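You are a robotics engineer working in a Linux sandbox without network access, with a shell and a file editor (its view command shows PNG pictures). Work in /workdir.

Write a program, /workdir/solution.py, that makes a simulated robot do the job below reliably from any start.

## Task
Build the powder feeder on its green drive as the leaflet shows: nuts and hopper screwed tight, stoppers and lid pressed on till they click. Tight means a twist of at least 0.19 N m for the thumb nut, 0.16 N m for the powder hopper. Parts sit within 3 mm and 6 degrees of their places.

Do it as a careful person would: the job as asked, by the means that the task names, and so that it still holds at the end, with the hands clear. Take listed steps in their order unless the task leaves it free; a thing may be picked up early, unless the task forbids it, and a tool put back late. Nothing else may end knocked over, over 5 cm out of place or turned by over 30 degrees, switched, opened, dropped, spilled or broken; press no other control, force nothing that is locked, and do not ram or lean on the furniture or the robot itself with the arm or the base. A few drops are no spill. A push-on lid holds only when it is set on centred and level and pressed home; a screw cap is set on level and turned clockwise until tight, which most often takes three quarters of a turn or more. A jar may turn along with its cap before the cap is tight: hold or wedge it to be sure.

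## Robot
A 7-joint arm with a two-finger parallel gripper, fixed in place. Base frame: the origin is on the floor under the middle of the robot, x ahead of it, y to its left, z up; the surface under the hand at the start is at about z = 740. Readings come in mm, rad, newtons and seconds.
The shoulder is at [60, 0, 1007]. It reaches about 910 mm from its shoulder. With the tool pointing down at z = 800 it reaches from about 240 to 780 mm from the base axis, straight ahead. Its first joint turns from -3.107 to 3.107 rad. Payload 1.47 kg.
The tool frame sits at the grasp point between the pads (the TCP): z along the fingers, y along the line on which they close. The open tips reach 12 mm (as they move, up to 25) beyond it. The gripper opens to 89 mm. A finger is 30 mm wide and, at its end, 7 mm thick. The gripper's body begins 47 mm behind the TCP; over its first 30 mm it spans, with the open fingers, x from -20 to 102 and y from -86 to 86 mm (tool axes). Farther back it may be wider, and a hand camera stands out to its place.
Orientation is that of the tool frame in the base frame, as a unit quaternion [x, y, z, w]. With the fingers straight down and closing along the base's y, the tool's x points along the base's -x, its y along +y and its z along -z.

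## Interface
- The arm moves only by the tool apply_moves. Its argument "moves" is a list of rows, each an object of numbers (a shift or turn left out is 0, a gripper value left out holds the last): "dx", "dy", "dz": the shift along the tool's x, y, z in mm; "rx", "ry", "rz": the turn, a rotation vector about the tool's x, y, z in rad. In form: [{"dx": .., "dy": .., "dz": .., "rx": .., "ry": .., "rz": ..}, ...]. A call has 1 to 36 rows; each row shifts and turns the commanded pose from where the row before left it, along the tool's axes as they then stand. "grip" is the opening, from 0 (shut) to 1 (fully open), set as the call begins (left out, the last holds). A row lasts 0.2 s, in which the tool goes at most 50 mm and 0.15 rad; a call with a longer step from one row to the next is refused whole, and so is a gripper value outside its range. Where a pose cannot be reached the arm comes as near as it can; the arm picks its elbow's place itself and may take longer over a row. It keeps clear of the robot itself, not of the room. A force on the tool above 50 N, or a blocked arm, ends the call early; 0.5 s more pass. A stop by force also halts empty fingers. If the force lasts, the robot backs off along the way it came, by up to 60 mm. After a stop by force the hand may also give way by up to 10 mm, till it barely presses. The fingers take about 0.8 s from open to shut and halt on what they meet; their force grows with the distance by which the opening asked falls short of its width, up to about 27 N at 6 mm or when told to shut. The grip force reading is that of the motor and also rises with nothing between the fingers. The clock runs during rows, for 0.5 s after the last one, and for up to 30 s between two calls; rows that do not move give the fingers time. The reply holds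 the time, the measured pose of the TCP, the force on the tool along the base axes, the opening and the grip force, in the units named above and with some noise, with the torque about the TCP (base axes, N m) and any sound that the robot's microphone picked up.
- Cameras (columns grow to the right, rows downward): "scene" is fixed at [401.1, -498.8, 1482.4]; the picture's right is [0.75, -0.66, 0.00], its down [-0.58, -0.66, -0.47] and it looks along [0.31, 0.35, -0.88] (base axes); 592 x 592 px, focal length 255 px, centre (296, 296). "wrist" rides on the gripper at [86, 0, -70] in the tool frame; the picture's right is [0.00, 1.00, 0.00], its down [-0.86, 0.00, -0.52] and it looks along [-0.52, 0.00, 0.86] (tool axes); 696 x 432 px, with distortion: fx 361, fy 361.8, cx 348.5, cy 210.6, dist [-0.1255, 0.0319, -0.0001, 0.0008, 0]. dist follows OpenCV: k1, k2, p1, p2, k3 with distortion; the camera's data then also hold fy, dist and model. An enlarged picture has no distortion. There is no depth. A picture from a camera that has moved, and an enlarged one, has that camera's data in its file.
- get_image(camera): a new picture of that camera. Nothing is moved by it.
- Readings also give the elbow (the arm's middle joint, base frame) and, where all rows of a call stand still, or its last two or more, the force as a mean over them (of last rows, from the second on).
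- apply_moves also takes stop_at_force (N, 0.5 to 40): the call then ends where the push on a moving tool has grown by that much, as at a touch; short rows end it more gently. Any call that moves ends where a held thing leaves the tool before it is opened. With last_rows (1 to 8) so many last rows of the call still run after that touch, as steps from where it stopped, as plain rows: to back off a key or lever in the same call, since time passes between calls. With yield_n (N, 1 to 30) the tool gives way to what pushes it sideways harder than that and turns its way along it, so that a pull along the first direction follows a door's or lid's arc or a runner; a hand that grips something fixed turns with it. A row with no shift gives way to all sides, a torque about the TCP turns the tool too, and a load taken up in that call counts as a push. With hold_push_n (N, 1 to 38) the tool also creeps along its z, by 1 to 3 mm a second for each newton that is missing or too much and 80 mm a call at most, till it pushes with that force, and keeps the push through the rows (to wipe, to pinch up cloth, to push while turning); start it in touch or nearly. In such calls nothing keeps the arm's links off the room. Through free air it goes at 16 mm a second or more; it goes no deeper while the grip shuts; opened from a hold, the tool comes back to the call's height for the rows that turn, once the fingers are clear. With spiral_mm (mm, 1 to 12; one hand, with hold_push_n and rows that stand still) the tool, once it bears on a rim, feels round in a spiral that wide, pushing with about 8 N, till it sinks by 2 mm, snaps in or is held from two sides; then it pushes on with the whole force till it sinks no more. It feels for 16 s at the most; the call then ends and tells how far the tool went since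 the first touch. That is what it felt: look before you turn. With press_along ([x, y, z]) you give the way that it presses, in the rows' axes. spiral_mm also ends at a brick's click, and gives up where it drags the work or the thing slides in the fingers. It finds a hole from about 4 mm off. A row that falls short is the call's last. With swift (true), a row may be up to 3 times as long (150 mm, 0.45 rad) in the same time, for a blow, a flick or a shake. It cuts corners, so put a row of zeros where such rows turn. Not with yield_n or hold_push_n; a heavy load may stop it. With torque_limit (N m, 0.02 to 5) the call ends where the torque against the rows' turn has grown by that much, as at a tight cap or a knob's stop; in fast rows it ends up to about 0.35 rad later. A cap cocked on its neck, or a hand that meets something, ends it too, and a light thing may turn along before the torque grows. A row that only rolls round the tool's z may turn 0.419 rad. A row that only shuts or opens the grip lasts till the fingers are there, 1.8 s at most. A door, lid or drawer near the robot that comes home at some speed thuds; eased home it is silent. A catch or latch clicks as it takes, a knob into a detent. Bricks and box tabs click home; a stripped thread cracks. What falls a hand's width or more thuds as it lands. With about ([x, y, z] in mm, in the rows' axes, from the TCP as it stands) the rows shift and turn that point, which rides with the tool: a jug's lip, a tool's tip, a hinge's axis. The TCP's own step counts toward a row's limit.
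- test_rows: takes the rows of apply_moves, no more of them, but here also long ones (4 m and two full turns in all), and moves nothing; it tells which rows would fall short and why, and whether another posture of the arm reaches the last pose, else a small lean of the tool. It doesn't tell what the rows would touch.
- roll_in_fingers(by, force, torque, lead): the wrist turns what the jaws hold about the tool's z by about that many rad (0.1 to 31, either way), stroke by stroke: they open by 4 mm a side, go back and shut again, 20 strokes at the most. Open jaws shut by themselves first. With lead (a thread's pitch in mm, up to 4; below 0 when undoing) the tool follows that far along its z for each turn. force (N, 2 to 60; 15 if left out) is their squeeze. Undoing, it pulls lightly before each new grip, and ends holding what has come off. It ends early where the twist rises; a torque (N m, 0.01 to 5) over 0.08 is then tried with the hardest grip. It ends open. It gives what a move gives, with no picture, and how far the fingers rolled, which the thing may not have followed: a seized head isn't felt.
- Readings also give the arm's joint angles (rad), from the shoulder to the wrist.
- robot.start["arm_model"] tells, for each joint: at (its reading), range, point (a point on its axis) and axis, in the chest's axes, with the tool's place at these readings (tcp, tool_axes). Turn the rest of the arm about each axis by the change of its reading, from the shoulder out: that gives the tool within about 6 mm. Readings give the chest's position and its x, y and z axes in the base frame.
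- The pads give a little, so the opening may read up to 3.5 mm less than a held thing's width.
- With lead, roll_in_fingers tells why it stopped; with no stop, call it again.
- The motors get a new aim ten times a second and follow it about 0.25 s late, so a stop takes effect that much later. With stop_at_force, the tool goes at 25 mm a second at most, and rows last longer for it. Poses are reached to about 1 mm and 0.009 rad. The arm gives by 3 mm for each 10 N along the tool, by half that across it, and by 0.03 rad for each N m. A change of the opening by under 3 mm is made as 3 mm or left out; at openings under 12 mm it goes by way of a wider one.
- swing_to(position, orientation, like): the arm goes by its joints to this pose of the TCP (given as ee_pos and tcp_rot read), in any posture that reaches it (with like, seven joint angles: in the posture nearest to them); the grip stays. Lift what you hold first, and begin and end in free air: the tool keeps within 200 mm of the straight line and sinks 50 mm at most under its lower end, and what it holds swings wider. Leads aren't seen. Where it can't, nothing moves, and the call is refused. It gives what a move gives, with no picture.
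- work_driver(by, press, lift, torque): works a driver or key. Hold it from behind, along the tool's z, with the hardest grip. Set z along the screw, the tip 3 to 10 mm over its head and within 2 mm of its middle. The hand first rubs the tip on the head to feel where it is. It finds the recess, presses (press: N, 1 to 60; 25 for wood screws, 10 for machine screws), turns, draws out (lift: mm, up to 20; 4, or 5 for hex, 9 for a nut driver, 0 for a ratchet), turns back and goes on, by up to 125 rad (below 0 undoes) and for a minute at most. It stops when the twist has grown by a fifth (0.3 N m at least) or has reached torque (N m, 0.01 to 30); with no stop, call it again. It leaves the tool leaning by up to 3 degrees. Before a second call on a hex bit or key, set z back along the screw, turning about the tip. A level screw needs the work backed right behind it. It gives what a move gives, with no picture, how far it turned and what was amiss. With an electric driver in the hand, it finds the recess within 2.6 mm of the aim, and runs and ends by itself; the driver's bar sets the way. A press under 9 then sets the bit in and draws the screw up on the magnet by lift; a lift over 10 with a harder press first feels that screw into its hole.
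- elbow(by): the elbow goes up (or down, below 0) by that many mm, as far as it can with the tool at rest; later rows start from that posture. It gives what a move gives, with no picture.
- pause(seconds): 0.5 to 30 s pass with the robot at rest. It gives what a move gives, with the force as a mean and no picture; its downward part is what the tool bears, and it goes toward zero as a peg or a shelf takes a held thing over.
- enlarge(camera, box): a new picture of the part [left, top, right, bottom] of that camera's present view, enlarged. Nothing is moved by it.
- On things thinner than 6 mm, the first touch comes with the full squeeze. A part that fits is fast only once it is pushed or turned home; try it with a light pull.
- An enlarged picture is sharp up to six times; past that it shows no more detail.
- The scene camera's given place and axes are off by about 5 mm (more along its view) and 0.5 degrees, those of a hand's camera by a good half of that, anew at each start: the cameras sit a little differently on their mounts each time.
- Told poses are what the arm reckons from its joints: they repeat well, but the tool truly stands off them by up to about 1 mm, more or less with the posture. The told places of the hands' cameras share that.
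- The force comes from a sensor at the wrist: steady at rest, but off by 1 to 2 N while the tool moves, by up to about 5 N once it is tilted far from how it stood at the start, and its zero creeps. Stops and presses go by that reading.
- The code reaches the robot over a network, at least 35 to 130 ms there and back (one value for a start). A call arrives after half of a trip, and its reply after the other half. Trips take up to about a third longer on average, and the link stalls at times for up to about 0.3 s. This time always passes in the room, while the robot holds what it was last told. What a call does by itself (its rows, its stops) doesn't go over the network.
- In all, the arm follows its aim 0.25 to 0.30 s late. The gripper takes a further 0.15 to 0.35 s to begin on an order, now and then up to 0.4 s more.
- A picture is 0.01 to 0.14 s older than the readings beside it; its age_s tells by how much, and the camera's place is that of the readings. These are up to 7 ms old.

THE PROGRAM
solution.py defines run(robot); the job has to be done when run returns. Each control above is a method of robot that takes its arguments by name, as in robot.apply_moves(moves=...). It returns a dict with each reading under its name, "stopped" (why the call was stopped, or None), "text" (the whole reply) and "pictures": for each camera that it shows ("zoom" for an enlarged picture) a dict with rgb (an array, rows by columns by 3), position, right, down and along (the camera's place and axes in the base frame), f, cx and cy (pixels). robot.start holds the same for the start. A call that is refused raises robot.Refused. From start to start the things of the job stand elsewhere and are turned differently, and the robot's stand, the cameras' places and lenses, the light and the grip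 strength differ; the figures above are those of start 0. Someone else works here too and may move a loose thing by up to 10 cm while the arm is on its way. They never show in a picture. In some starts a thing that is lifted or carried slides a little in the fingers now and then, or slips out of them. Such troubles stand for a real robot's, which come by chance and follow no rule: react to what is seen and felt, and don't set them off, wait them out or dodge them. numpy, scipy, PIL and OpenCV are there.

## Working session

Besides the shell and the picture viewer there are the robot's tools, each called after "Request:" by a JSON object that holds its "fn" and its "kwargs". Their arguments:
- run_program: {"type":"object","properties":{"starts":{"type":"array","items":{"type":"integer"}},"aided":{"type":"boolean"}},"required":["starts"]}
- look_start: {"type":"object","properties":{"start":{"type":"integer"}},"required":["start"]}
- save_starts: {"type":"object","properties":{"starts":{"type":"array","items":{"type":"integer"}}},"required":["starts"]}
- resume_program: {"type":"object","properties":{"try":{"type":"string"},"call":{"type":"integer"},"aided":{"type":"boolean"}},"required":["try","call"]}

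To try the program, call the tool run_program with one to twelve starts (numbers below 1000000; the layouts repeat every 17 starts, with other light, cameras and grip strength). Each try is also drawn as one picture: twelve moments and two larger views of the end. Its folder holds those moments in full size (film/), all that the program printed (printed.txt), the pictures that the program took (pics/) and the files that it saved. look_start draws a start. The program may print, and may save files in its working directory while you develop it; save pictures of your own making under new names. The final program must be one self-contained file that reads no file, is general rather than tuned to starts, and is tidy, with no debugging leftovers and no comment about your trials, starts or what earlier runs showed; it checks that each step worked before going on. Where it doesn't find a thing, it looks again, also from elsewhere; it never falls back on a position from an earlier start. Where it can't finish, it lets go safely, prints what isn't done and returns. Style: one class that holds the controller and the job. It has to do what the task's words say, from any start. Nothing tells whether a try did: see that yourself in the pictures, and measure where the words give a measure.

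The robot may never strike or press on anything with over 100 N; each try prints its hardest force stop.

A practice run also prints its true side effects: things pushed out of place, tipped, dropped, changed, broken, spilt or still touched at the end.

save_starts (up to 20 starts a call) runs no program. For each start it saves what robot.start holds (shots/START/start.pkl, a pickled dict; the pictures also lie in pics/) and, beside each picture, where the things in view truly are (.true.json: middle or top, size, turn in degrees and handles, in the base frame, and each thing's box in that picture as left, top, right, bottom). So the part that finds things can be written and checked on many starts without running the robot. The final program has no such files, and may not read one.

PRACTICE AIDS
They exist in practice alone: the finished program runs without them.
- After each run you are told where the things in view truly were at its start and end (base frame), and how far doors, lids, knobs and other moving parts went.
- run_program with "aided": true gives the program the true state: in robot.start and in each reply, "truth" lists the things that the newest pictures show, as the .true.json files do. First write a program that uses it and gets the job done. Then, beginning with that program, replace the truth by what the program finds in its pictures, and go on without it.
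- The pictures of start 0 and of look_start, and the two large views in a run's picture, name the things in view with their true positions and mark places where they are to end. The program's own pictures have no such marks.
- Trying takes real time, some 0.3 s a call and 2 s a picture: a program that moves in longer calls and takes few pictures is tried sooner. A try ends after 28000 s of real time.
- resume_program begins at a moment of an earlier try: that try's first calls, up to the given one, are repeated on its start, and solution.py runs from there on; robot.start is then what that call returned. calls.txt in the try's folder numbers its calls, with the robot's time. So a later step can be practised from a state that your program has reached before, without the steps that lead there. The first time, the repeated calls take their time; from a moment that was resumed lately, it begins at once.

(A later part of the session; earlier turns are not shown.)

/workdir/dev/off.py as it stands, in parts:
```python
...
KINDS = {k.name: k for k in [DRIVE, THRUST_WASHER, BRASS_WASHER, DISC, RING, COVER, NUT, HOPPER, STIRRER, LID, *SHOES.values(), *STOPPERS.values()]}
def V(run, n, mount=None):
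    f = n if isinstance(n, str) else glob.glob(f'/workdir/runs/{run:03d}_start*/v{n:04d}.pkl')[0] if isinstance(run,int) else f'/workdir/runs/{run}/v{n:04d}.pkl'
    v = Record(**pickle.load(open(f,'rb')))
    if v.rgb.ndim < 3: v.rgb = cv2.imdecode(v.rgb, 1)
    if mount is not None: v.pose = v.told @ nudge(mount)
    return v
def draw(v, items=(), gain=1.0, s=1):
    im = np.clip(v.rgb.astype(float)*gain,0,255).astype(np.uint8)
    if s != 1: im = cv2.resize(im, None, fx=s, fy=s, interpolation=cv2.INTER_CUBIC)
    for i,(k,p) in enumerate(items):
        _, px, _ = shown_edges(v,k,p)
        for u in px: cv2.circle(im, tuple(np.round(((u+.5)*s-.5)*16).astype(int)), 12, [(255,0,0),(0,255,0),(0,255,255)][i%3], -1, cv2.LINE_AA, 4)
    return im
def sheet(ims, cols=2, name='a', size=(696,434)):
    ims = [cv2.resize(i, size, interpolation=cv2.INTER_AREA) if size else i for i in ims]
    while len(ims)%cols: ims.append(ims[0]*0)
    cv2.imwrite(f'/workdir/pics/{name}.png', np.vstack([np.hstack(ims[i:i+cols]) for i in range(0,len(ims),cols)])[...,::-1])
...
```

```bash
cd /workdir && sed -n 900,1299p dev/main.py
```

```text
                                   lean=5 if span < 20 else 20), FULL_GAP if span > 20 else self.opening(kind))
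        first = self.view_part(kind, thing.pose, 10)
        pose = slide_search(first, kind, thing.pose, 8)
        if kind.period:
            pose = search(first, kind, pose, turns=[(6 if kind.keyed else kind.period / 2) * UP])
        pose = slide_search(first, kind, pose, 1.5, depth=5, spin=2 if kind.period else 0)
        pose, share = refine(first, kind, pose, freedom)
        self.note('first', kind.name, pose[:3, 3], share)
        if share < 0.35:
            return False
        thing.pose = pose
        self.travel(second() if second else self.viewpoint(apply(pose, peak), 130 + span, below=5))
        other = self.view_part(kind, pose, 8)
        again = search(other, kind, pose, [7 * sight(first, kind, pose), other.pose[:3, 0]])
        again, share = refine(other, kind, again, freedom)
        top, miss = meeting_point([first.pose[:3, 3], other.pose[:3, 3]], [apply(pose, peak), apply(again, peak)])
        pose = between(pose, again, 0.5)
        pose = shift(*(top - apply(pose, peak))) @ pose
        self.note('second', kind.name, again[:3, 3], pose[:3, 3], heading_of(pose[:3, 0]), share, miss)
        if share < 0.3 or miss > 1.5:
            return False
        thing.pose = pose
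        return True

    def seen_in_hand(self, expected, play):
        """Where the picture shows the held part in the tool frame, if it shows within that play of the expected."""
        kind = self.held.kind
        view = self.view_part(kind, self.tool() @ expected, 6 + play)
        pose, closing = view.tool @ expected, view.tool[:3, 1]
        ray = sight(view, kind, pose)
        spins = [1.5 * play * pose[:3, 2]] if kind.period else [1.5 * play * UP] if kind is RING else []
        pose = search(view, kind, pose, [play * np.cross(ray, closing), play * ray, closing],
                      [2 * play * closing, *spins])
        pose, share = refine(view, kind, pose, (2, 2, 2, 2, 2, 2 if kind.period else 0))
        change = inverse(view.tool) @ pose @ inverse(expected)
        self.note('in hand', kind.name, apply(inverse(view.tool) @ pose - expected, (0, 0, kind.height)),
                  Rotation.from_matrix(change[:3, :3]).as_rotvec(degrees=True), share)
        return inverse(view.tool) @ pose if share > 0.35 else None

    def has_slid(self):
        """Looks whether the held part has moved in the fingers, and takes its new place if so."""
        seen = self.seen_in_hand(self.seen, 6)
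        if seen is None:
            seen = self.seen_in_hand(self.seen, 15)
        if seen is None:
            return False
        kind = self.held.kind
        slides = apply(seen - self.seen, kind.shell)
        ray = unit(apply(seen, (0, 0, kind.height)) - self.camera[:3, 3])
        if np.linalg.norm(slides - 0.7 * np.outer(slides @ ray, ray), axis=1).mean() < 0.5:
            return False
        self.note('SLID')
        self.grip = seen @ inverse(self.seen) @ self.grip
        self.seen = seen
        return True

    def height_over(self, kind, seat, guess):
        """Measures, from where the hand is, how far a part stands above its seat."""
        pose = seat @ shift(z=guess)
        view = self.view_part(kind, pose, 10)
        pose = search(view, kind, pose, [7 * UP, 1.5 * view.pose[:3, 0]])
        pose, share = refine(view, kind, pose, (1, 1, 2, 0, 0, kind.keyed))
        offset, ray = apply(pose - seat, (0, 0, kind.height)), sight(view, kind, pose)
        # The part's size tells its distance less well than the seat's axis does.
        offset -= ray * (offset[:2] @ ray[:2]) / (ray[:2] @ ray[:2] + 0.06)
        self.note('height', kind.name, (pose - seat)[:3, 3], offset, share)
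        if share < 0.3 or np.hypot(*offset[:2]) > 2:
            raise LookupError(f'the {kind.name} does not show in its place')
        return offset[2]

    # ------------------------------------------------------------ picking and placing

    def opening(self, kind):
        return 2 * kind.hold[0] + (16 if kind.hold[0] > 20 else 12)

    def grasps(self, thing):
        """Tool poses that take a standing part, each with its cost."""
        kind = thing.kind
        radius, low, _ = kind.hold
        for lean in (0, 6, 12, 18, 24, 30, 35, 40, 45, 50):
            across = 0.85 * FINGER_HALF_WIDTH * min(lean / 40, 1)
            height = low + (FINGER_HALF_WIDTH - across) * np.sin(np.radians(lean))
            for heading in range(-120, 121, 10):
                for side in ((-44.0, 44.0) if kind is RING else (0,)):
                    toward = self.bearing(thing.pose[:3, 3]) + heading
                    pose = (shift(*apply(thing.pose, (0, 0, height))) @ downward(toward, lean)
                            @ shift(across, side, -tip_reach(2 * radius)))
                    cost = lean + abs(heading) / 15
                    if kind is COVER:
                        cost += 30 * abs(pose[:3, 1] @ thing.pose[:3, 1])
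                    yield cost, pose

    def cheapest(self, options, gap, points, rise):
        """The best of some (cost, pose) options that is within reach and clear of the points."""
        best, least = None, np.inf
        for cost, pose in sorted(options, key=lambda option: option[0]):
            if cost >= least:
                break
            if min(self.slack(pose), self.slack(shift(z=rise) @ pose)) < 0:
                continue
            fingers = self.clearance(pose, gap, points)
            cost += 3 * max(10 - fingers, 0) + 20 * max(3 - fingers, 0)
            if fingers > 1 and cost < least:
                best, least = pose, cost
        return best

    def best_grasp(self, thing, *ignored):
        return self.cheapest(self.grasps(thing), self.opening(thing.kind), self.obstacles(thing, *ignored),
                             self.rise(thing.kind))

    def plan_grasp(self, thing):
        pose = self.best_grasp(thing)
        if pose is None:
            raise LookupError(f'there is no way to take the {thing.kind.name}')
        return pose

    def make_room(self, thing):
        """Sets aside the loose part, if there is one, that keeps the hand from a thing."""
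        if self.best_grasp(thing) is None:
            for other in self.things:
                if (other is not thing and not other.fitted and other.pose is not None
                        and np.linalg.norm((other.pose - thing.pose)[:3, 3]) < 250
                        and self.best_grasp(thing, other) is not None and self.best_grasp(other) is not None):
                    self.pick(other)
                    self.set_down(self.free_spot())
                    return

    def free_spot(self):
        """A pose for the held part on the bare bench, within easy reach and well away from everything."""
        reach = np.linalg.norm((self.bare - self.shoulder)[:, :2], axis=1)
        room = KDTree(self.obstacles()[:, :2]).query(self.bare[:, :2])[0]
        way = np.linalg.norm(self.bare - self.held.pose[:3, 3], axis=1)
        spot = self.bare[np.argmax(np.minimum(room, 150) - np.abs(reach - 430) / 2 - way / 10)]
        return shift(*spot) @ turn(z=heading_of(self.held.pose[:3, 0]))

    def rise(self, kind):
        """How far a part is lifted straight up to come free of its holder."""
        return 55.0 if kind is STIRRER else 32.0

    def pick(self, thing):
        kind = thing.kind
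        above = kind.height - kind.hold[1] + 18
        if thing.pose is None:
            raise LookupError(f'the {kind.name} was not found')
        self.make_room(thing)
        if not self.measure(thing, lambda: shift(z=above) @ self.plan_grasp(thing)):
            thing.misses.append(thing.pose)
            raise LookupError(f'the {kind.name} is not where it was seen')
        grasp = self.plan_grasp(thing)
        self.note('grasp', grasp[:3, 3], heading_of(grasp[:3, 0]), angle_between(grasp[:3, 2], -UP))
        self.travel(shift(z=above) @ grasp, self.opening(kind))
        self.settle(shift(z=above - 13) @ grasp, 0.7)
        self.feel_down(self.goal[2, 3] - grasp[2, 3], 5, step=2)
        if self.tool()[2, 3] > grasp[2, 3] + 2.5:
            raise LookupError(f'the fingers met something on their way round the {kind.name}')
        before = self.tool()
        self.set_gap(0)
        if abs(self.gap() - 2 * kind.hold[0]) > 3:
            raise LookupError(f'the fingers missed the {kind.name}')
        self.held, self.clicked = thing, False
        self.grip = inverse(before) @ thing.pose
        self.grip[1, 3] = (inverse(grasp) @ thing.pose)[1, 3]
        self.seen = self.seen_in_hand(self.grip, 1.5)
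        if self.seen is None:
            self.held = None
            raise LookupError(f'the {kind.name} does not sit in the fingers as it should')
        top = (0, 0, kind.height)
        self.grip[1, 3] += (apply(self.seen, top) - apply(self.grip, top))[1]
        self.follow([shift(z=self.rise(kind)) @ self.goal], step=8, rest=2)

    def plan_place(self, seat):
        """The tool pose that brings the held part to its seat, or the fingertips down beside it."""
        kind = self.held.kind
        tips = [(x, 0, tip_reach(self.gap())) for x in (-FINGER_HALF_WIDTH, FINGER_HALF_WIDTH)]
        lowest = apply(inverse(self.grip), tips)[:, 2].min()
        options = []
        for angle in (0,) if kind.keyed else range(0, 360, 10):
            pose = seat @ shift(z=max(-lowest, 0)) @ turn(z=angle) @ inverse(self.grip)
            heading = wrap(heading_of(pose[:3, 1]) + 90 - self.bearing(pose[:3, 3]))
            if abs(heading) < 150:
                options.append((abs(heading) / 10, pose))
        points = self.obstacles()
        points = points[points[:, 2] > seat[2, 3] + max(lowest, 0) + 1]
        pose = self.cheapest(options, 2 * kind.hold[0] + 7, points, 60)
        if pose is None:
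            raise LookupError(f'the hand cannot bring the {kind.name} to its place with this grip')
        return pose

    def lower(self, place, force, slack=1.0):
        """Feels its way down to a tool pose, on past chamfers. Gives how far above it the tool stays."""
        left = self.tool()[2, 3] - place[2, 3]
        for _ in range(5):
            before = left
            touched = self.feel_down(left + 2.5, force)
            left = self.tool()[2, 3] - place[2, 3]
            if not touched or left < slack or before - left < 0.7:
                break
        return left

    def put(self, seat, entry):
        """Lowers the held part onto its seat, which it first meets that far above it."""
        def hover(extra):
            place = self.plan_place(seat)
            return place, shift(z=entry + extra - (place @ self.grip - seat)[2, 3]) @ place

        self.travel(hover(14)[1])
        for spiral in (2.5, 2.5, 4, 4):
            self.has_slid()
            place, above = hover(3)
            self.note('place', place[:3, 3], heading_of(place[:3, 0]), angle_between(place[:3, 2], -UP))
            self.settle(above)
            left = self.lower(place, 5)
            if left > 3 and not self.has_slid():
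                self.note('blocked', left, (self.tool() @ self.grip)[:3, 3] - seat[:3, 3])
                self.follow([], rest=10, hold_push_n=6, spiral_mm=spiral, press_along=(-self.goal[2, :3]).tolist())
                self.goal = self.tool()
                left = self.lower(place, 5)
            self.note('short by', left, (self.tool() @ self.grip)[:3, 3] - seat[:3, 3])
            if left <= 3 or (self.tool() @ self.grip - seat)[2, 3] < 2:
                return
            self.follow([shift(z=(above - self.tool())[2, 3] + 6) @ self.goal], step=4, rest=3)
        raise LookupError(f'the {self.held.kind.name} does not go into its place')

    def release(self):
        """Opens the fingers a little and draws them up off the part."""
        thing, self.held = self.held, None
        thing.pose = self.tool() @ self.grip
        self.set_gap(2 * thing.kind.hold[0] + 7)
        self.follow([shift(z=thing.kind.height - thing.kind.hold[1] + 20) @ self.goal], step=10, rest=3)

    def start_over(self, attempt):
        """After a mishap: frees the hand and finds the loose things anew."""
        if self.held:
            self.set_down(self.held.pose)
        self.goal = self.tool()
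        self.set_gap(min(self.gap() + 10, FULL_GAP))
        self.follow([self.drawn_in(shift(z=50) @ self.goal)], step=15)
        self.locate(self.look_round((0, -6, 4)[attempt % 3]))

    def set_down(self, pose):
        """Sets the held part down, by feel, at a pose that is none of its seats."""
        self.travel(shift(z=self.rise(self.held.kind)) @ self.plan_place(pose))
        self.has_slid()
        place = self.plan_place(pose)
        self.settle(shift(z=self.rise(self.held.kind) - 10) @ place)
        self.lower(place, 5)
        self.release()

    def fit(self, kind, seat, entry, rest=0.0):
        """Fetches a part and sets it on its seat, over which it comes to rest that high. Gives the thing."""
        thing = next(thing for thing in self.things if thing.kind is kind and not thing.fitted)
        for attempt in range(6):
            try:
                self.pick(thing)
                self.put(seat @ shift(z=rest), entry)
                self.release()
                height = self.height_over(kind, seat, rest)
                if height > rest + 2:
                    raise LookupError(f'the {kind.name} sits too high')
                thing.pose, thing.fitted = seat @ shift(z=height if rest else 0), True
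                return thing
            except LookupError as mishap:
                print(f'Looking again: {mishap}.')
                self.note('MISHAP', mishap)
                self.start_over(attempt)
        raise RuntimeError(f'the {kind.name} could not be fitted')

    # ------------------------------------------------------------ pressing and screwing

    def press_home(self, thing, seat):
        """Presses a part down with the shut fingertips until it clicks."""
        kind = thing.kind
        top = apply(seat, (0, 0, kind.height))
        poses = [(abs(heading) / 10, shift(*top) @ downward(self.bearing(top) + heading) @ shift(z=-tip_reach(0)))
                 for heading in range(-90, 91, 15)]
        pose = self.cheapest(poses, 0, self.obstacles(thing), 30)
        self.travel(shift(z=20) @ pose, 0)
        for force in (26, 32, 38):
            self.settle(shift(z=7) @ pose, 0.8)
            self.feel_down(24, force, step=1.5)
            if self.clicked:
                break
        self.follow([shift(z=30) @ pose], step=10, rest=3)
        if self.height_over(kind, seat, 0) > 1.2 or not self.clicked:
            raise RuntimeError(f'the {kind.name} did not click home')
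        thing.pose = seat

    def straddle(self, thing):
        """Sets the open fingers upright round a part on its thread."""
        kind = thing.kind
        pose = (shift(*apply(thing.pose, (0, 0, kind.hold[1] - 3))) @ downward(self.bearing(thing.pose[:3, 3]))
                @ shift(z=-tip_reach(2 * kind.hold[0])))
        if np.linalg.norm((pose - self.tool())[:3, 3]) > 8:
            above = kind.height - kind.hold[1] + 15
            self.travel(shift(z=above) @ pose, self.opening(kind))
            self.feel_down(above, 8, step=4)
        else:
            self.goal = self.tool()
            self.follow(self.crossing(self.goal, pose), step=5)
        self.settle(pose, 0.6)

    def unwind(self):
        """Rolls the open hand back to the middle of its range, and raises the elbow again."""
        self.goal = self.tool()
        wound = np.degrees(self.state['joint angles'][6])
        self.follow([self.goal @ turn(z=-wound * share) for share in (0.5, 1)], swivel=16)
        self.raise_elbow()

    def raise_elbow(self):
        if abs(self.state['joint angles'][2]) > 0.45:
            self.command('elbow', by=150)
            self.goal = self.tool()

    def screw(self, thing, seat, lead, needed=0.0):
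        """Turns a part down its thread till it is tighter than needed or, with no need, nearly down."""
        kind, torque, tight = thing.kind, 0.25 if needed else 0.1, False
        for _ in range(9):
            self.straddle(thing)
            height = self.height_over(kind, seat, (thing.pose - seat)[2, 3])
            thing.pose = seat @ shift(z=height)
            if height < 1.2 and (tight or not needed):
                self.follow([shift(z=kind.height - kind.hold[1] + 20) @ self.goal], step=10)
                return
            if tight:
                raise RuntimeError(f'the {kind.name} jams on its thread')
            angle = 2 * np.pi * max(height - (0 if needed else 0.8), 0) / lead + (5 if needed else 0)
            self.command('roll_in_fingers', by=min(float(angle), 30), force=15, torque=torque, lead=lead)
            tight = 'rose to the torque' in self.state['text']
            thing.pose = seat @ shift(z=max(height - self.state['fingers rolled'] * lead / (2 * np.pi), 0))
            if needed and height < 0.3:
                torque = max(torque - 0.025, needed + 0.015)
            self.unwind()
        raise RuntimeError(f'the {kind.name} does not get tight')

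    # ------------------------------------------------------------ the job

    def build_chamber(self):
        drive = self.drive.pose
        self.fit(THRUST_WASHER, drive @ shift(z=PLATTER_TOP), entry=20)
        self.fit(DISC, drive @ shift(z=PLATTER_TOP + THRUST_WASHER.height), entry=16)
        self.fit(RING, drive, entry=14)
        self.fit(COVER, drive @ shift(NECK_X, 0, RING.height), entry=28)

    def bolt_cover(self):
        """One nut tightened alone would lever the cover up, so the first is only run down at first."""
        seats = [self.drive.pose @ shift(0, y, RING.height + COVER_THICKNESS) for y in (STUD_Y, -STUD_Y)]
        for seat in seats:
            self.fit(BRASS_WASHER, seat, entry=20)
        nuts = []
        for seat, needed in zip(seats, (0.0, NUT_TORQUE)):
            seat = seat @ shift(z=BRASS_WASHER.height)
            nuts.append((self.fit(NUT, seat, entry=10, rest=6.4), seat))
            self.screw(*nuts[-1], lead=1.0, needed=needed)
        for nut in nuts:
            self.screw(*nut, lead=1.0, needed=NUT_TORQUE)
        cover = self.things[1]
        planned = cover.pose
        if not self.measure(cover) or np.linalg.norm((cover.pose - planned)[:3, 3]) > 2.5:
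            cover.pose = planned
        cover.pose[2, 3] = planned[2, 3]

    def plug_cover(self):
        cover = self.things[1].pose
        for colour, hole in SHOE_HOLES.items():
            self.fit(SHOES[colour], cover @ shift(*hole, COVER_THICKNESS - 19), entry=19)
        for colour, hole in STOPPER_HOLES.items():
            seat = cover @ shift(*hole, 0.5)
            self.press_home(self.fit(STOPPERS[colour], seat, entry=8, rest=1.8), seat)

    def mount_hopper(self):
        seat = self.things[1].pose @ shift(z=COVER_THICKNESS + 2)
        self.screw(self.fit(HOPPER, seat, entry=12, rest=3.3), seat, lead=2.0, needed=HOPPER_TORQUE)
        self.fit(STIRRER, seat @ shift(z=14), entry=84)
        self.press_home(self.fit(LID, seat @ shift(z=88), entry=29, rest=1.3), seat @ shift(z=88))

    def run(self):
        stages = [('finding the kit', self.survey),
                  ('thrust washer, disc, ring and cover', self.build_chamber),
                  ('brass washers and thumb nuts', self.bolt_cover),
                  ('shoes and stoppers', self.plug_cover),
                  ('hopper, stirrer and lid', self.mount_hopper)]
        try:
            while stages:
                stages[0][1]()
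                self.note('STAGE', stages.pop(0)[0])
            print('The feeder is built.')
        except (RuntimeError, LookupError, self.robot.Refused) as reason:
            print(f'Stopped: {reason}. Not done: ' + '; '.join(name for name, _ in stages) + '.')
        self.withdraw()

    def withdraw(self):
        if self.held:
            self.set_down(self.held.pose)
        self.goal = self.tool()
        self.follow([self.drawn_in(shift(z=40) @ self.goal)], step=15)
        self.travel(shift(520, 0, LOOKOUT) @ downward(0, 10), FULL_GAP)


def run(robot):
    FeederBuilder(robot).run()
```

```bash
cd /workdir && cat dev/wrap.py dev/exp.py dev/mk.sh dev/off.py dev/last.py dev/lg dev/py; ls runs; nproc; free -g
```

```text
# ======================= development hooks =======================
import pickle, os, sys, time
np.set_printoptions(precision=2, suppress=True, linewidth=200)
def log(*a):
    with open('log.txt', 'a') as f: print(*[round(float(x), 2) if isinstance(x, (float, np.floating)) else (np.array(x) if isinstance(x, list) and x and isinstance(x[0], float) else x) for x in a], file=f)
KINDS = {k.name: k for k in [DRIVE, THRUST_WASHER, BRASS_WASHER, DISC, RING, COVER, NUT, HOPPER, STIRRER, LID, *SHOES.values(), *STOPPERS.values()]}
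class Spy:
    def __init__(s, robot):
        s.r = robot; s.start = robot.start; s.Refused = robot.Refused; s.n = 0; s.truth = robot.start.get('truth')
    def __getattr__(s, name):
        def call(**kw):
            s.n += 1
            t0 = time.time(); r = getattr(s.r, name)(**kw)
            if time.time() - t0 > 8: log('  (real s', time.time() - t0, ')')
            if r.get('truth'): s.truth = r['truth']
            if name == 'roll_in_fingers' and 'fingers rolled' not in r: log('KEYS', list(r)); r['fingers rolled'] = float(r['text'].split('fingers rolled:')[1].split()[0])
            if 'ee_pos' in r:
                extra = [l for l in r['text'].split('\n') if l.split(':')[0] not in ('time','ee_pos','tcp_rot','wrist_force','moment','finger_gap','finger_force','joint angles','elbow','chest position','chest axes') and not l.startswith('joints allow')]
                extra = ' | '.join(extra).replace("the force on the tool changed by as much as was asked; the commanded pose now lies on the row's line, as far along as the tool got", 'TOUCH')
                args = {k: (len(v) if k == 'moves' else np.round(v, 2).tolist()) for k, v in kw.items()}
                log(f'  #{s.n}', name if name != 'apply_moves' else '', args, 't', r['time'], r['ee_pos'], 'F', r['wrist_force'], 'Mz', r['moment'][2], 'gap', r['finger_gap'], 'q3/7', r['joint angles'][2], r['joint angles'][6], extra)
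            return r
        return call
class Dev(FeederBuilder):
    def note(self, *w):
        log(*w)
        if w[0] == 'STAGE': self.save(w[1].split()[0].strip(','))
        if w[0] == 'MISHAP': self.save(f'mishap{self.robot.n}')
        if w[0] in ('in hand', 'height', 'second') and self.robot.truth:
            T = self.robot.truth; T = T['things'] if isinstance(T, dict) else T
            for t in T:
                if NAMES.get(t['name'], t['name']) == w[1]:
                    log('     true', t['centre'], t['foot_top_z'], 'tilt', t['tilt'], 'yaw', t['yaw'], *(['in tool', apply(inverse(self.tool()), t['centre'])] if self.held else []))
    def pick(self, thing):
        self.save(f'pick{self.robot.n}'); log('PICK', thing.kind.name); return super().pick(thing)
    def keep(self, v):
        self.lastview = f'v{self.robot.n:04d}'
        d = dict(vars(v)); d['slopes'] = {}; d['rgb'] = cv2.imencode('.png', v.rgb)[1]
        d['held'] = self.held and self.held.kind.name; d['grip'] = getattr(self, 'grip', None); d['truth'] = self.robot.truth
        d['things'] = [(t.kind.name, t.pose) for t in self.things]; d['hint'] = getattr(self, 'hint', None)
        pickle.dump(d, open(self.lastview + '.pkl', 'wb')); log('  pic', self.lastview)
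        return v
    def view_part(self, kind, pose, margin):
        self.hint = (kind.name, pose); v = super().view_part(kind, pose, margin); self.hint = None
        return v
    def close_view(self, *a, **k): return self.keep(super().close_view(*a, **k))
    def wide_view(self): return self.keep(super().wide_view())
    def save(self, tag):
        d = {k: v for k, v in vars(self).items() if k not in ('robot', 'state')}
        kinds = [t.kind for t in self.things]
        for t in self.things: t.kind = t.kind.name
        pickle.dump((d, self.robot.n), open(f'state_{tag}.pkl', 'wb'))
        for t, k in zip(self.things, kinds): t.kind = k
        log(f'STATE {tag} after call {self.robot.n}')
    def load(self, path, robot):
        d, n = pickle.load(open(path, 'rb'))
        vars(self).update(d); self.robot = robot; robot.n = n
        for t in self.things: t.kind = KINDS[t.kind]
        self.state = robot.start if 'ee_pos' in robot.start else robot.pause(seconds=0.5)
def resumed(path, robot):
    b = Dev.__new__(Dev); b.load(path, Spy(robot)); return b
NAMES = {'spreader shoe': 'white shoe', 'suction shoe': 'black shoe', 'gas stopper': 'blue stopper', 'outlet stopper': 'red stopper'}
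def from_truth(b):
    p = shift(560, 0, 1060) @ downward(0, 10)
    b.command('swing_to', position=p[:3, 3].tolist(), orientation=Rotation.from_matrix(p[:3, :3]).as_quat().tolist(), like=[0, 0, 0, 1.9, 0, 1.1, 0]); b.goal = p
    seen = {}
    for az in (14, -32):
        b.follow([shift(60, 0, 0) @ turn(z=az) @ shift(620, 0, 1070) @ downward(0, 25)]); b.wide_view()
        T = b.robot.truth; T = T['things'] if isinstance(T, dict) else T
        for t in T: seen[(t['name'], tuple(t['centre']))] = t
    for t in seen.values():
        k = KINDS.get(NAMES.get(t['name'], t['name']))
        if k is None: continue
        pose = shift(t['centre'][0], t['centre'][1], t['foot_top_z'][0])
        if k is COVER: pose = pose @ turn(z=t['yaw'] + 90) @ shift(16)
        b.things.append(Record(kind=k, pose=pose))
    b.drive = Record(kind=DRIVE, pose=shift(650, -80, 780)); b.things.append(b.drive)
def get(b, k, i=0): return [t for t in b.things if t.kind is k][i]

def truths(b, *names):
    b.wide_view(); T = b.robot.truth; T = T['things'] if isinstance(T, dict) else T
    for t in T or ():
        if any(n in t['name'] for n in names): log('TRUE', {k: v for k, v in t.items() if k not in ('box',)})
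def run(robot):
    b = Dev(Spy(robot))
    try: b.run()
    except Exception:
        import traceback; log(traceback.format_exc()); print(traceback.format_exc()[-600:])
    b.robot.get_image(camera='scene'); b.wide_view()
#!/bin/bash
cd /workdir; cat dev/main.py dev/wrap.py ${1:-dev/exp.py} > solution.py; python3 -m py_compile solution.py && rm -rf __pycache__
"""offline helpers"""
import sys, pickle, glob
sys.path.insert(0,'/workdir/dev')
from main import *
import main
np.set_printoptions(precision=2, suppress=True, linewidth=200)
KINDS = {k.name: k for k in [DRIVE, THRUST_WASHER, BRASS_WASHER, DISC, RING, COVER, NUT, HOPPER, STIRRER, LID, *SHOES.values(), *STOPPERS.values()]}
def V(run, n, mount=None):
    f = n if isinstance(n, str) else glob.glob(f'/workdir/runs/{run:03d}_start*/v{n:04d}.pkl')[0] if isinstance(run,int) else f'/workdir/runs/{run}/v{n:04d}.pkl'
    v = Record(**pickle.load(open(f,'rb')))
    if v.rgb.ndim < 3: v.rgb = cv2.imdecode(v.rgb, 1)
    if mount is not None: v.pose = v.told @ nudge(mount)
    return v
def draw(v, items=(), gain=1.0, s=1):
    im = np.clip(v.rgb.astype(float)*gain,0,255).astype(np.uint8)
    if s != 1: im = cv2.resize(im, None, fx=s, fy=s, interpolation=cv2.INTER_CUBIC)
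    for i,(k,p) in enumerate(items):
        _, px, _ = shown_edges(v,k,p)
        for u in px: cv2.circle(im, tuple(np.round(((u+.5)*s-.5)*16).astype(int)), 12, [(255,0,0),(0,255,0),(0,255,255)][i%3], -1, cv2.LINE_AA, 4)
    return im
def sheet(ims, cols=2, name='a', size=(696,434)):
    ims = [cv2.resize(i, size, interpolation=cv2.INTER_AREA) if size else i for i in ims]
    while len(ims)%cols: ims.append(ims[0]*0)
    cv2.imwrite(f'/workdir/pics/{name}.png', np.vstack([np.hstack(ims[i:i+cols]) for i in range(0,len(ims),cols)])[...,::-1])
def crop(v,items,gain=1,s=2):
    k,p=items[0]
    im=draw(v,items,gain,s=s); px=project(v,apply(p,k.shell))*s; c=(px.min(0)+px.max(0))/2; h=max(np.ptp(px,axis=0))/2+15
    return cv2.getRectSubPix(im,(int(2*h),int(2*h)),tuple(c))
from off import *
import glob, sys, os
run=sys.argv[1]; d=sorted(glob.glob(f'/workdir/runs/{run}*'))[0] if run!='-' else sorted(glob.glob('/workdir/runs/*'))[-1]
ns=sorted(int(f[-8:-4]) for f in glob.glob(d+'/v*.pkl'))
sel=[int(a) for a in sys.argv[2:]] or ns[-4:]
sel=[ns[a] if a<0 else a for a in sel]
ims=[]
for n in sel:
    v=V(os.path.basename(d),n); im=draw(v,[(KINDS[v.hint[0]],v.hint[1])] if v.hint and not os.environ.get('BARE') else [],float(os.environ.get('GAIN',1.2)))
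    cv2.putText(im,str(n),(5,20),0,.7,(255,255,0),2); ims.append(im)
sheet(ims,cols=2 if len(ims)<=4 else 3,size=(696,434) if len(ims)<=4 else (522,326)); print(sel)
#!/bin/bash
# compact view of the newest (or given) run's log
d=${1:-$(ls -d /workdir/runs/* | tail -1)}; [ -d "$d" ] || d=$(ls -d /workdir/runs/$1* | head -1)
sed -e "s/{'moves': /{/; s/ mean force: \[[^]]*\]//; s/ q3\/7 [-0-9. ]*/ /; s/  */ /g; s/ t [0-9.]* / /" $d/log.txt | grep -v '^ pic'
#!/bin/bash
PYTHONDONTWRITEBYTECODE=1 PYTHONPATH=/workdir/dev:$PYTHONPATH exec python3 "$@"
002_start1
003_start0
004_start0
005_start0
006_start0
007_start0
008_start1
008_start11
008_start13
008_start14
008_start16
008_start2
008_start4
008_start7
009_start2
010_start0
011_start0
012_start0
013_start0
014_start0
015_start0
016_start0
017_start0
018_start0
019_start0
020_start0
021_start0
022_start102
022_start106
022_start113
022_start116
023_start102
023_start106
023_start120
023_start121
023_start122
023_start124
023_start125
023_start126
2
               total        used        free      shared  buff/cache   available
Mem:               3           0           3           0           0           3
Swap:              0           0           0
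```

```bash
cd /workdir && for s in 106 124 125 126; do echo "=== $s"; dev/lg 023_start$s | grep -v "^STATE\|^found\|^cal" | grep -v "^ #.*gap [0-9.]* $" | awk '/PICK stirrer/{f=1} f' | head -24 | cut -c1-220; done
```

```text
=== 106
PICK stirrer
first stirrer [778.67 130.24 752.78] 0.22
MISHAP the stirrer is not where it was seen
PICK stirrer
first stirrer [778.56 129.71 745.75] 0.24
MISHAP the stirrer is not where it was seen
PICK stirrer
first stirrer [773.66 120.15 753.94] 0.19
MISHAP the stirrer is not where it was seen
PICK stirrer
MISHAP the stirrer was not found
PICK stirrer
first stirrer [773.59 118.13 755.02] 0.24
MISHAP the stirrer is not where it was seen
PICK stirrer
first stirrer [778.64 109.9 770.21] 0.1
MISHAP the stirrer is not where it was seen
=== 124
PICK stirrer
first stirrer [778.05 128.96 741.84] 0.23
MISHAP the stirrer is not where it was seen
PICK stirrer
first stirrer [784.88 119.87 746.03] 0.73
second stirrer [785.25 119.97 745.1 ] [784.95 119.91 744.67] 29.9 0.35 0.21
 true [785. 120. 795.] [744. 846.] tilt 0 yaw 90.0
grasp [783.75 119.71 857.78] 9.39 12.0
in hand stirrer [-0.47 0.02 0.7 ] [-0.05 0.11 0.19] 0.33
 true [785. 120. 795.] [744. 846.] tilt 0 yaw 90.0 in tool [-12.03 0.29 61.44]
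MISHAP the stirrer does not sit in the fingers as it should
PICK stirrer
first stirrer [777.97 110.94 744.16] 0.22
MISHAP the stirrer is not where it was seen
PICK stirrer
MISHAP the stirrer was not found
PICK stirrer
MISHAP the stirrer was not found
PICK stirrer
first stirrer [773.67 114.86 771.29] 0.15
MISHAP the stirrer is not where it was seen
=== 125
PICK stirrer
first stirrer [784.48 119.58 736.51] 0.63
second stirrer [785.2 119.98 743.93] [784.44 119.77 742.17] 29.8 0.34 0.45
 true [785. 120. 795.] [744. 846.] tilt 0 yaw 90.0
grasp [783.24 119.57 855.28] 9.38 12.0
in hand stirrer [ 0.7 0.06 -0.92] [-0.04 0.29 0.06] 0.4
 true [785. 120. 795.] [744. 846.] tilt 0 yaw 90.0 in tool [-10.91 -0.02 58.81]
in hand stirrer [-0.56 -0.07 0.49] [ 0.03 0.51 -0. ] 0.46
 true [667. -80. 979.] [ 928. 1030.] tilt 0 yaw 70.0 in tool [-10.99 0.43 59.1 ]
place [665.63 -79.3 942.1 ] -10.51 11.86
 (real s 8.62 )
 (real s 9.44 )
 #407 {17, 'stop_at_force': 5} [666. -79.6 940.9] F [-0.1 -0.3 0.9] Mz 0.02 gap 12.0 stopped in row 17: TOUCH
short by -1.2 [ 0.18 -0.06 -1.2 ]
height stirrer [-0.01 0.21 -1.18] [ 0.02 0.2 -1.12] 0.22
 true [667. -80. 881.] [830. 932.] tilt 0 yaw 70.0
MISHAP the stirrer does not show in its place
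PICK stirrer
MISHAP the stirrer was not found
PICK stirrer
MISHAP the stirrer was not found
PICK stirrer
MISHAP the stirrer was not found
PICK stirrer
=== 126
PICK stirrer
first stirrer [779.33 132.24 734.6 ] 0.17
MISHAP the stirrer is not where it was seen
PICK stirrer
first stirrer [779.57 130.03 749.94] 0.22
MISHAP the stirrer is not where it was seen
PICK stirrer
first stirrer [774.37 121.16 759.99] 0.2
MISHAP the stirrer is not where it was seen
PICK stirrer
MISHAP the stirrer was not found
PICK stirrer
first stirrer [773.88 118. 752.51] 0.24
MISHAP the stirrer is not where it was seen
PICK stirrer
first stirrer [779.82 109.82 767.37] 0.16
MISHAP the stirrer is not where it was seen
```

```bash
cd /workdir && for s in 106 124 125 126; do echo "=== $s"; awk '/PICK stirrer/{f=1} f' runs/023_start$s/log.txt | grep "pic" | head -12 | tr '\n' ' '; echo; done; ls runs/023_start106 | head -30; du -sh runs
```

```text
=== 106
  pic v0381   pic v0385   pic v0387   pic v0389   pic v0391   pic v0393   pic v0395 STATE pick395 after call 395   pic v0397   pic v0401   pic v0403   pic v0405 
=== 124
  pic v0409   pic v0413   pic v0415   pic v0417   pic v0419   pic v0421   pic v0423 STATE pick423 after call 423   pic v0425   pic v0427   pic v0432   pic v0436 
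=== 125
  pic v0393   pic v0395   pic v0400   pic v0403   pic v0410   pic v0414   pic v0416   pic v0418   pic v0420   pic v0422   pic v0424 STATE pick424 after call 424 
=== 126
  pic v0394   pic v0398   pic v0400   pic v0402   pic v0404   pic v0406   pic v0408 STATE pick408 after call 408   pic v0410   pic v0414   pic v0416   pic v0418 
calls.txt
film
film.png
log.txt
pics
printed.txt
solution.py
state_brass.pkl
state_finding.pkl
state_mishap381.pkl
state_mishap397.pkl
state_mishap413.pkl
state_mishap427.pkl
state_mishap443.pkl
state_mishap459.pkl
state_pick104.pkl
state_pick124.pkl
state_pick142.pkl
state_pick162.pkl
state_pick195.pkl
state_pick263.pkl
state_pick280.pkl
state_pick29.pkl
state_pick297.pkl
state_pick322.pkl
state_pick348.pkl
state_pick379.pkl
state_pick395.pkl
state_pick411.pkl
state_pick427.pkl
2.0G	runs
```

```bash
cd /workdir && dev/lg 023_start106 | grep "found stirrer"; dev/lg 023_start124 | grep "found stirrer"; dev/lg 023_start125 | grep "found stirrer"; cat > /tmp/a.py <<'E'
from off import *
ims=[]
for r,n in (('023_start106',381),('023_start124',425),('023_start124',427),('023_start124',432),('023_start125',403),('023_start125',410)):
    v=V(r,n); 
    k=KINDS[v.hint[0]]
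    im=draw(v,[(k,v.hint[1])],1.2); print(v.rgb.shape, v.hint[1][:3,3]); ims.append(im)
sheet(ims,3,size=(600,600))
E
dev/py /tmp/a.py
```

```text
found stirrer [786. 120. 740.] 0.0 0.42
found stirrer [784. 122. 744.] 0.0 0.51
found stirrer [784. 122. 744.] 0.0 0.5
found stirrer [780. 112. 756.] 0.0 0.26
found stirrer [780. 114. 756.] 0.0 0.26
found stirrer [776. 104. 764.] 0.0 0.21
found stirrer [788. 120. 744.] 0.0 0.47
found stirrer [784. 120. 744.] 0.0 0.48
found stirrer [784. 120. 744.] 0.0 0.47
found stirrer [784. 120. 744.] 0.0 0.49
found stirrer [784. 120. 744.] 0.0 0.46
found stirrer [784. 120. 744.] 0.0 0.52
found stirrer [778. 106. 760.] 0.0 0.24
found stirrer [784. 116. 744.] 0.0 0.42
found stirrer [784. 120. 744.] 0.0 0.43
found stirrer [784. 120. 744.] 0.0 0.42
(434, 696, 3) [784. 122. 744.]
(434, 696, 3) [784. 120. 744.]
(434, 696, 3) [784.88 119.87 746.03]
(434, 696, 3) [785.01 120.25 744.67]
(434, 696, 3) [667.41 -79.7  927.71]
(434, 696, 3) [666.41 -79.61 829.67]
```

View /workdir/pics/a.png

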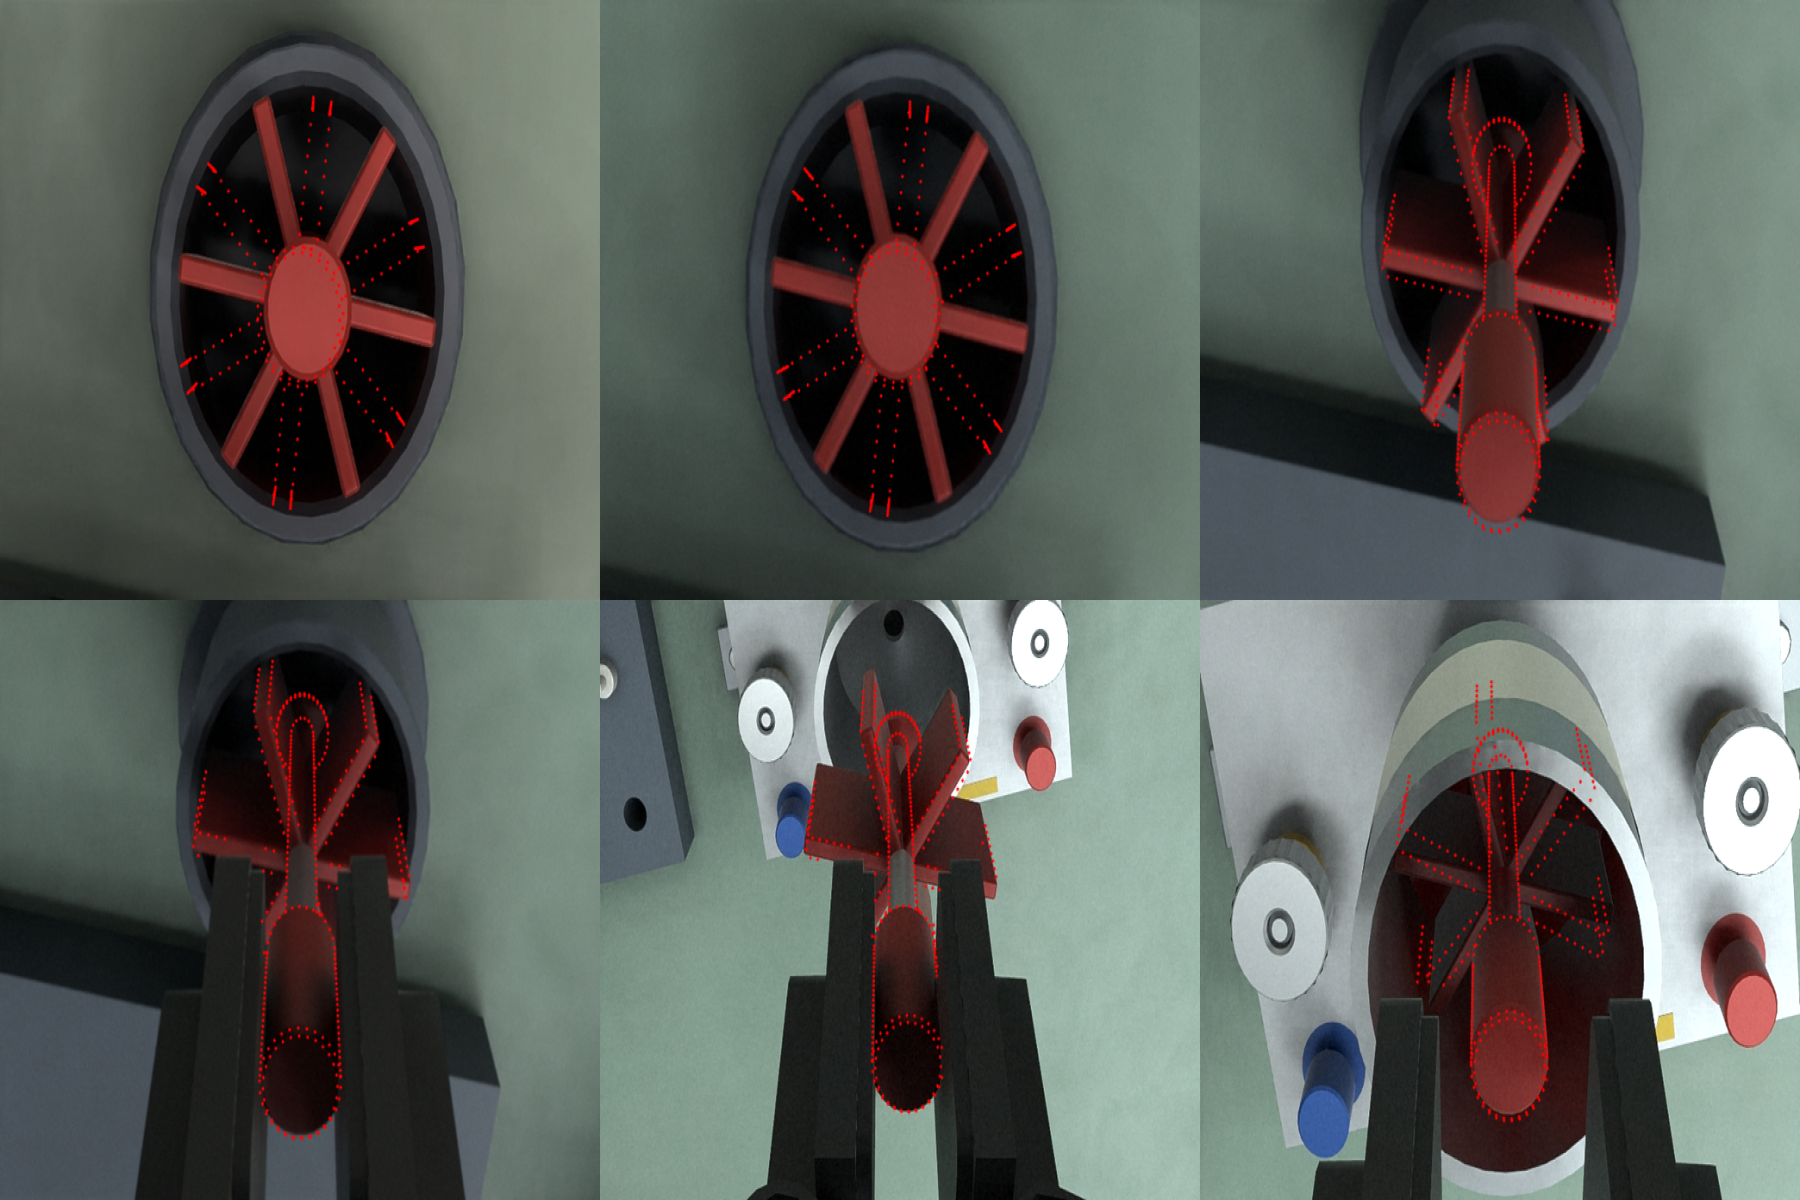

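```bash
cd /workdir && f() { dev/lg 023_start$1 | grep -v "^STATE\|^found\|^cal" | awk "/PICK $2/{f=1} f" | head -$3 | cut -c1-230; }; echo == 121; f 121 "blue stopper" 48; echo == 122; f 122 "red stopper" 50
```

```text
== 121
PICK blue stopper
 #291 {11, 'grip': 0.29} [546.6 162.7 857.5] F [-0.3 -0.1 0.1] Mz 0.02 gap 26.0 
first blue stopper [608.11 180.8 755.27] 0.79
 #293 {5} [607. 180.7 825.1] F [-0.2 -0.4 0.1] Mz 0.02 gap 26.0 
second blue stopper [608.35 181.06 754.37] [608.01 180.86 753.97] 0.0 0.64 0.24
 true [608. 180. 768.] [754. 782.] tilt 0 yaw 90.0
grasp [608.01 180.86 794.4 ] 18.25 0.0
 #295 {4, 'grip': 0.29} [606.8 180.5 824.1] F [ 0. -0.2 0.3] Mz 0.01 gap 26.0 
 #296 {3} [606.8 181.2 810.6] F [-0.1 -0.1 0.4] Mz 0.01 gap 26.0 
 #297 {3} [608.1 180.8 811. ] F [-0.4 -0.2 0.1] Mz 0.01 gap 26.0 
 #298 {9, 'stop_at_force': 5} [608. 180.8 793.5] F [-0.2 -0.4 0.3] Mz 0.02 gap 26.0 
 #299 {4, 'grip': 0.0} [608.2 180.8 793.6] F [-0.1 -0.2 0.4] Mz 0.01 gap 14.0 
in hand blue stopper [-0.34 -0.02 0.22] [-0.24 0.02 0. ] 0.43
 true [608. 180. 768.] [755. 782.] tilt 0 yaw 90.0 in tool [-0.38 0.6 25.6 ]
 #301 {6} [608.1 180.7 826.4] F [-0.2 0. 0.3] Mz 0.01 gap 14.0 
 #302 {18} [613.1 -20.2 869.5] F [-0.2 -0.3 0.1] Mz 0.01 gap 14.0 
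in hand blue stopper [-3.26 -0.03 2.58] [ 0.1 3.12 -0. ] 0.47
 true [613. -21. 844.] [830. 858.] tilt 0 yaw 80.0 in tool [-0.05 0.64 25.5 ]
SLID
place [617.75 -20.51 850.05] -1.74 3.28
 #304 {4} [617.2 -20. 861.4] F [-0.2 -0.5 0. ] Mz 0.01 gap 14.0 
 #305 {3} [617.1 -19.9 861.4] F [-0.2 -0.3 0.1] Mz 0.01 gap 14.0 
 #306 {3} [617.6 -21.5 861.2] F [-0.2 -0.3 0.4] Mz 0.02 gap 14.0 
 #307 {3} [618.2 -20.4 861.1] F [0. 0. 0.2] Mz 0.02 gap 14.0 
 #308 {14, 'stop_at_force': 5} [618.6 -20.3 853.1] F [ 0. -0.3 0.6] Mz 0.01 gap 14.0 stopped in row 12: TOUCH
 #309 {6, 'stop_at_force': 5} [618.6 -20.3 853.1] F [-0.2 -0.4 0.5] Mz 0.01 gap 14.0 stopped in row 5: TOUCH
in hand blue stopper [-1.58 -0.08 1.15] [-0.1 2.05 0.01] 0.48
 true [617. -21. 828.] [814. 842.] tilt 3 yaw 70.0 in tool [-0.07 0.52 25.16]
SLID
short by 3.05 [0.07 0.11 2.03]
 #311 {7} [618.5 -20.2 867.1] F [-0.5 -0.2 0.2] Mz 0.01 gap 14.0 
in hand blue stopper [ 0.77 0.03 -0.54] [ 0.09 -1.15 -0.01] 0.5
 true [617. -21. 842.] [828. 856.] tilt 3 yaw 70.0 in tool [ 0.03 0.62 25.15]
place [619.93 -20.68 850.89] -1.74 5.32
 #313 {3} [619.5 -21. 861.7] F [ 0. -0.4 0.2] Mz 0.01 gap 14.0 
 #314 {3} [619.5 -20.9 861.8] F [-0.2 -0.4 0.1] Mz 0.01 gap 14.0 
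 #315 {14, 'stop_at_force': 5} [620. -20.2 853. ] F [-0.3 -0.2 0.7] Mz 0.01 gap 14.0 stopped in row 13: TOUCH
 #316 {5, 'stop_at_force': 5} [620. -20.2 853. ] F [-0.3 -0.1 0.8] Mz 0.01 gap 14.0 stopped in row 5: TOUCH
short by 2.11 [0.11 0.67 2.11]
 #317 {4, 'grip': 0.24} [620. -20.2 853. ] F [-0.1 0. 0.2] Mz 0.02 gap 20.7 
 #318 {7} [620.5 -20.7 884.7] F [0. 0. 0.2] Mz 0.01 gap 20.7 
height blue stopper [ 0.03 1.07 -1.14] [ 0.06 1.07 -1.12] 0.0
 true [623. -25. 821.] [813. 829.] tilt 90 yaw 136.0
MISHAP the blue stopper does not show in its place
 #320 {4, 'grip': 0.35} [620.5 -20.6 884.7] F [-0.3 -0.1 0.4] Mz 0.01 gap 30.8 
 #321 {4} [619.8 -20.7 934.5] F [-0.1 -0.4 0.3] Mz 0.01 gap 30.8 
 #322 {15, 'grip': 1.0} [ 681.3 155. 1070. ] F [-0.6 -0.3 0.3] Mz 0.02 gap 88.8 
 #324 {10, 'grip': 1.0} [ 692. -99.8 1070.3] F [-0.5 -0.1 0.5] Mz 0.02 gap 88.8 
== 122
PICK red stopper
 #284 {19, 'grip': 0.29} [548.9 206. 857.7] F [0.3 0.1 0.2] Mz 0.02 gap 24.8 
first red stopper [607.28 229.65 753.9 ] 0.9
 #286 {5} [607.6 229.4 824.2] F [ 0.2 -0.2 0.2] Mz 0.02 gap 24.8 
second red stopper [607.67 229.86 753.51] [607.23 229.65 752.97] 0.0 0.65 0.18
 true [608. 230. 768.] [754. 782.] tilt 0 yaw 90.0
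grasp [607.23 229.65 793.4 ] 22.77 0.0
 #288 {4, 'grip': 0.29} [607.6 229.3 823.2] F [ 0.5 -0.3 0.3] Mz 0.02 gap 24.8 
 #289 {3} [607.7 229.3 810. ] F [ 0.1 -0.3 0.2] Mz 0.01 gap 24.8 
 #290 {9, 'stop_at_force': 5} [607.9 229.2 793. ] F [ 0.3 -0.3 0.3] Mz 0.02 gap 24.8 
 #291 {4, 'grip': 0.0} [607.9 229.1 793. ] F [ 0.1 -0.2 0.1] Mz 0.02 gap 14.1 
in hand red stopper [0.04 0.08 0.06] [-0.27 -0.5 -0. ] 0.44
 true [608. 230. 768.] [755. 782.] tilt 0 yaw 90.0 in tool [ 0.44 -0.79 25. ]
 #293 {6} [607.4 229.2 825.5] F [0.2 0. 0.2] Mz 0.01 gap 14.1 
 #294 {27} [ 612.5 -137.9 869.5] F [0.1 0. 0.5] Mz 0.01 gap 14.1 
in hand red stopper [-3.7 0.01 2.93] [ 0.1 3.49 -0. ] 0.47
 true [ 613. -138. 845.] [831. 858.] tilt 0 yaw 60.0 in tool [ 0.46 0.04 24.5 ]
SLID
place [ 617.93 -138.51 850.22] -7.21 3.49
 #296 {3} [ 617.7 -139. 861.5] F [0. 0. 0.2] Mz 0.02 gap 14.1 
 #297 {3} [ 617.7 -138.9 861.5] F [ 0.2 -0.1 0.3] Mz 0.02 gap 14.1 
 #298 {14, 'stop_at_force': 5} [ 617.9 -138.4 852.3] F [ 0.1 -0.2 0.6] Mz 0.01 gap 14.1 stopped in row 13: TOUCH
 #299 {5, 'stop_at_force': 5} [ 617.9 -138.4 852.3] F [ 0.4 -0.2 0.7] Mz 0.01 gap 14.1 stopped in row 5: TOUCH
short by 2.08 [0.18 0.02 2.05]
 #300 {4, 'grip': 0.24} [ 617.9 -138.4 852.3] F [ 0.1 -0.2 0.2] Mz 0.02 gap 20.7 | heard: thud
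 #301 {7} [ 618.4 -138.4 884.1] F [ 0. -0.3 0.3] Mz 0.01 gap 20.7 
height red stopper [-0.15 -0.8 4.15] [-0.1 -0.8 4.21] 0.09
 true [ 530. -142. 747.] [737. 757.] tilt 90 yaw 89.0
MISHAP the red stopper does not show in its place
 #303 {4, 'grip': 0.35} [ 618.4 -138.4 884.1] F [-0.3 -0.3 0.3] Mz 0.01 gap 30.7 
 #304 {4} [ 618.4 -138.9 934.1] F [ 0.1 -0.4 0.2] Mz 0.01 gap 30.7 
 #305 {12, 'grip': 1.0} [ 681.7 155.3 1070.2] F [0.2 1. 0.9] Mz -0.08 gap 88.8 
 #307 {10, 'grip': 1.0} [ 692.6 -100.5 1069.7] F [0.2 1.1 0.7] Mz -0.1 gap 88.8 
 #309 {10, 'grip': 1.0} [ 602.4 -339.1 1070.2] F [0.1 1. 0.2] Mz -0.08 gap 88.8 
 #311 {7, 'grip': 1.0} [ 474.8 -279.2 1070.2] F [0.1 0.4 0.3] Mz -0.02 gap 88.8 
 #313 {9, 'grip': 1.0} [ 555.7 -69.1 1069.6] F [0.1 0.7 0.4] Mz -0.04 gap 88.8 
 #315 {9, 'grip': 1.0} [ 536.8 154.7 1070.6] F [0.1 0.6 0.6] Mz -0.03 gap 88.8 
PICK red stopper
MISHAP the red stopper was not found
 #317 {4, 'grip': 1.0} [ 536.8 154.5 1070.6] F [0.2 0.7 0.6] Mz -0.03 gap 88.8 
 #318 {4} [ 536.6 154.4 1120.5] F [0.2 0.8 0.6] Mz -0.03 gap 88.8 
 #319 {8, 'grip': 1.0} [ 693.9 89.2 1068.9] F [-0.1 1.2 0.8] Mz -0.12 gap 88.8 
 #321 {10, 'grip': 1.0} [ 678.7 -165.7 1069.5] F [0.1 0.9 0.6] Mz -0.09 gap 88.8 
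 #323 {10, 'grip': 1.0} [ 565.1 -393.3 1069.3] F [-0.1 0.9 0.3] Mz -0.05 gap 88.8 
 #325 {7, 'grip': 1.0} [ 443.2 -321.2 1069.8] F [0.2 0.4 0.3] Mz -0.01 gap 88.8 
 #327 {9, 'grip': 1.0} [ 545.7 -120.6 1070.3] F [0.4 0.6 0.5] Mz -0.03 gap 88.8 
 #329 {9, 'grip': 1.0} [ 549.5 104.4 1070.8] F [0.2 0.6 0.4] Mz -0.03 gap 88.8 
PICK red stopper
 #331 {12, 'grip': 0.29} [ 466.1 -121.4 851.2] F [0. 0. 0.3] Mz 0.01 gap 25.9 
first red stopper [ 524.26 -141.72 736.9 ] 0.24
```

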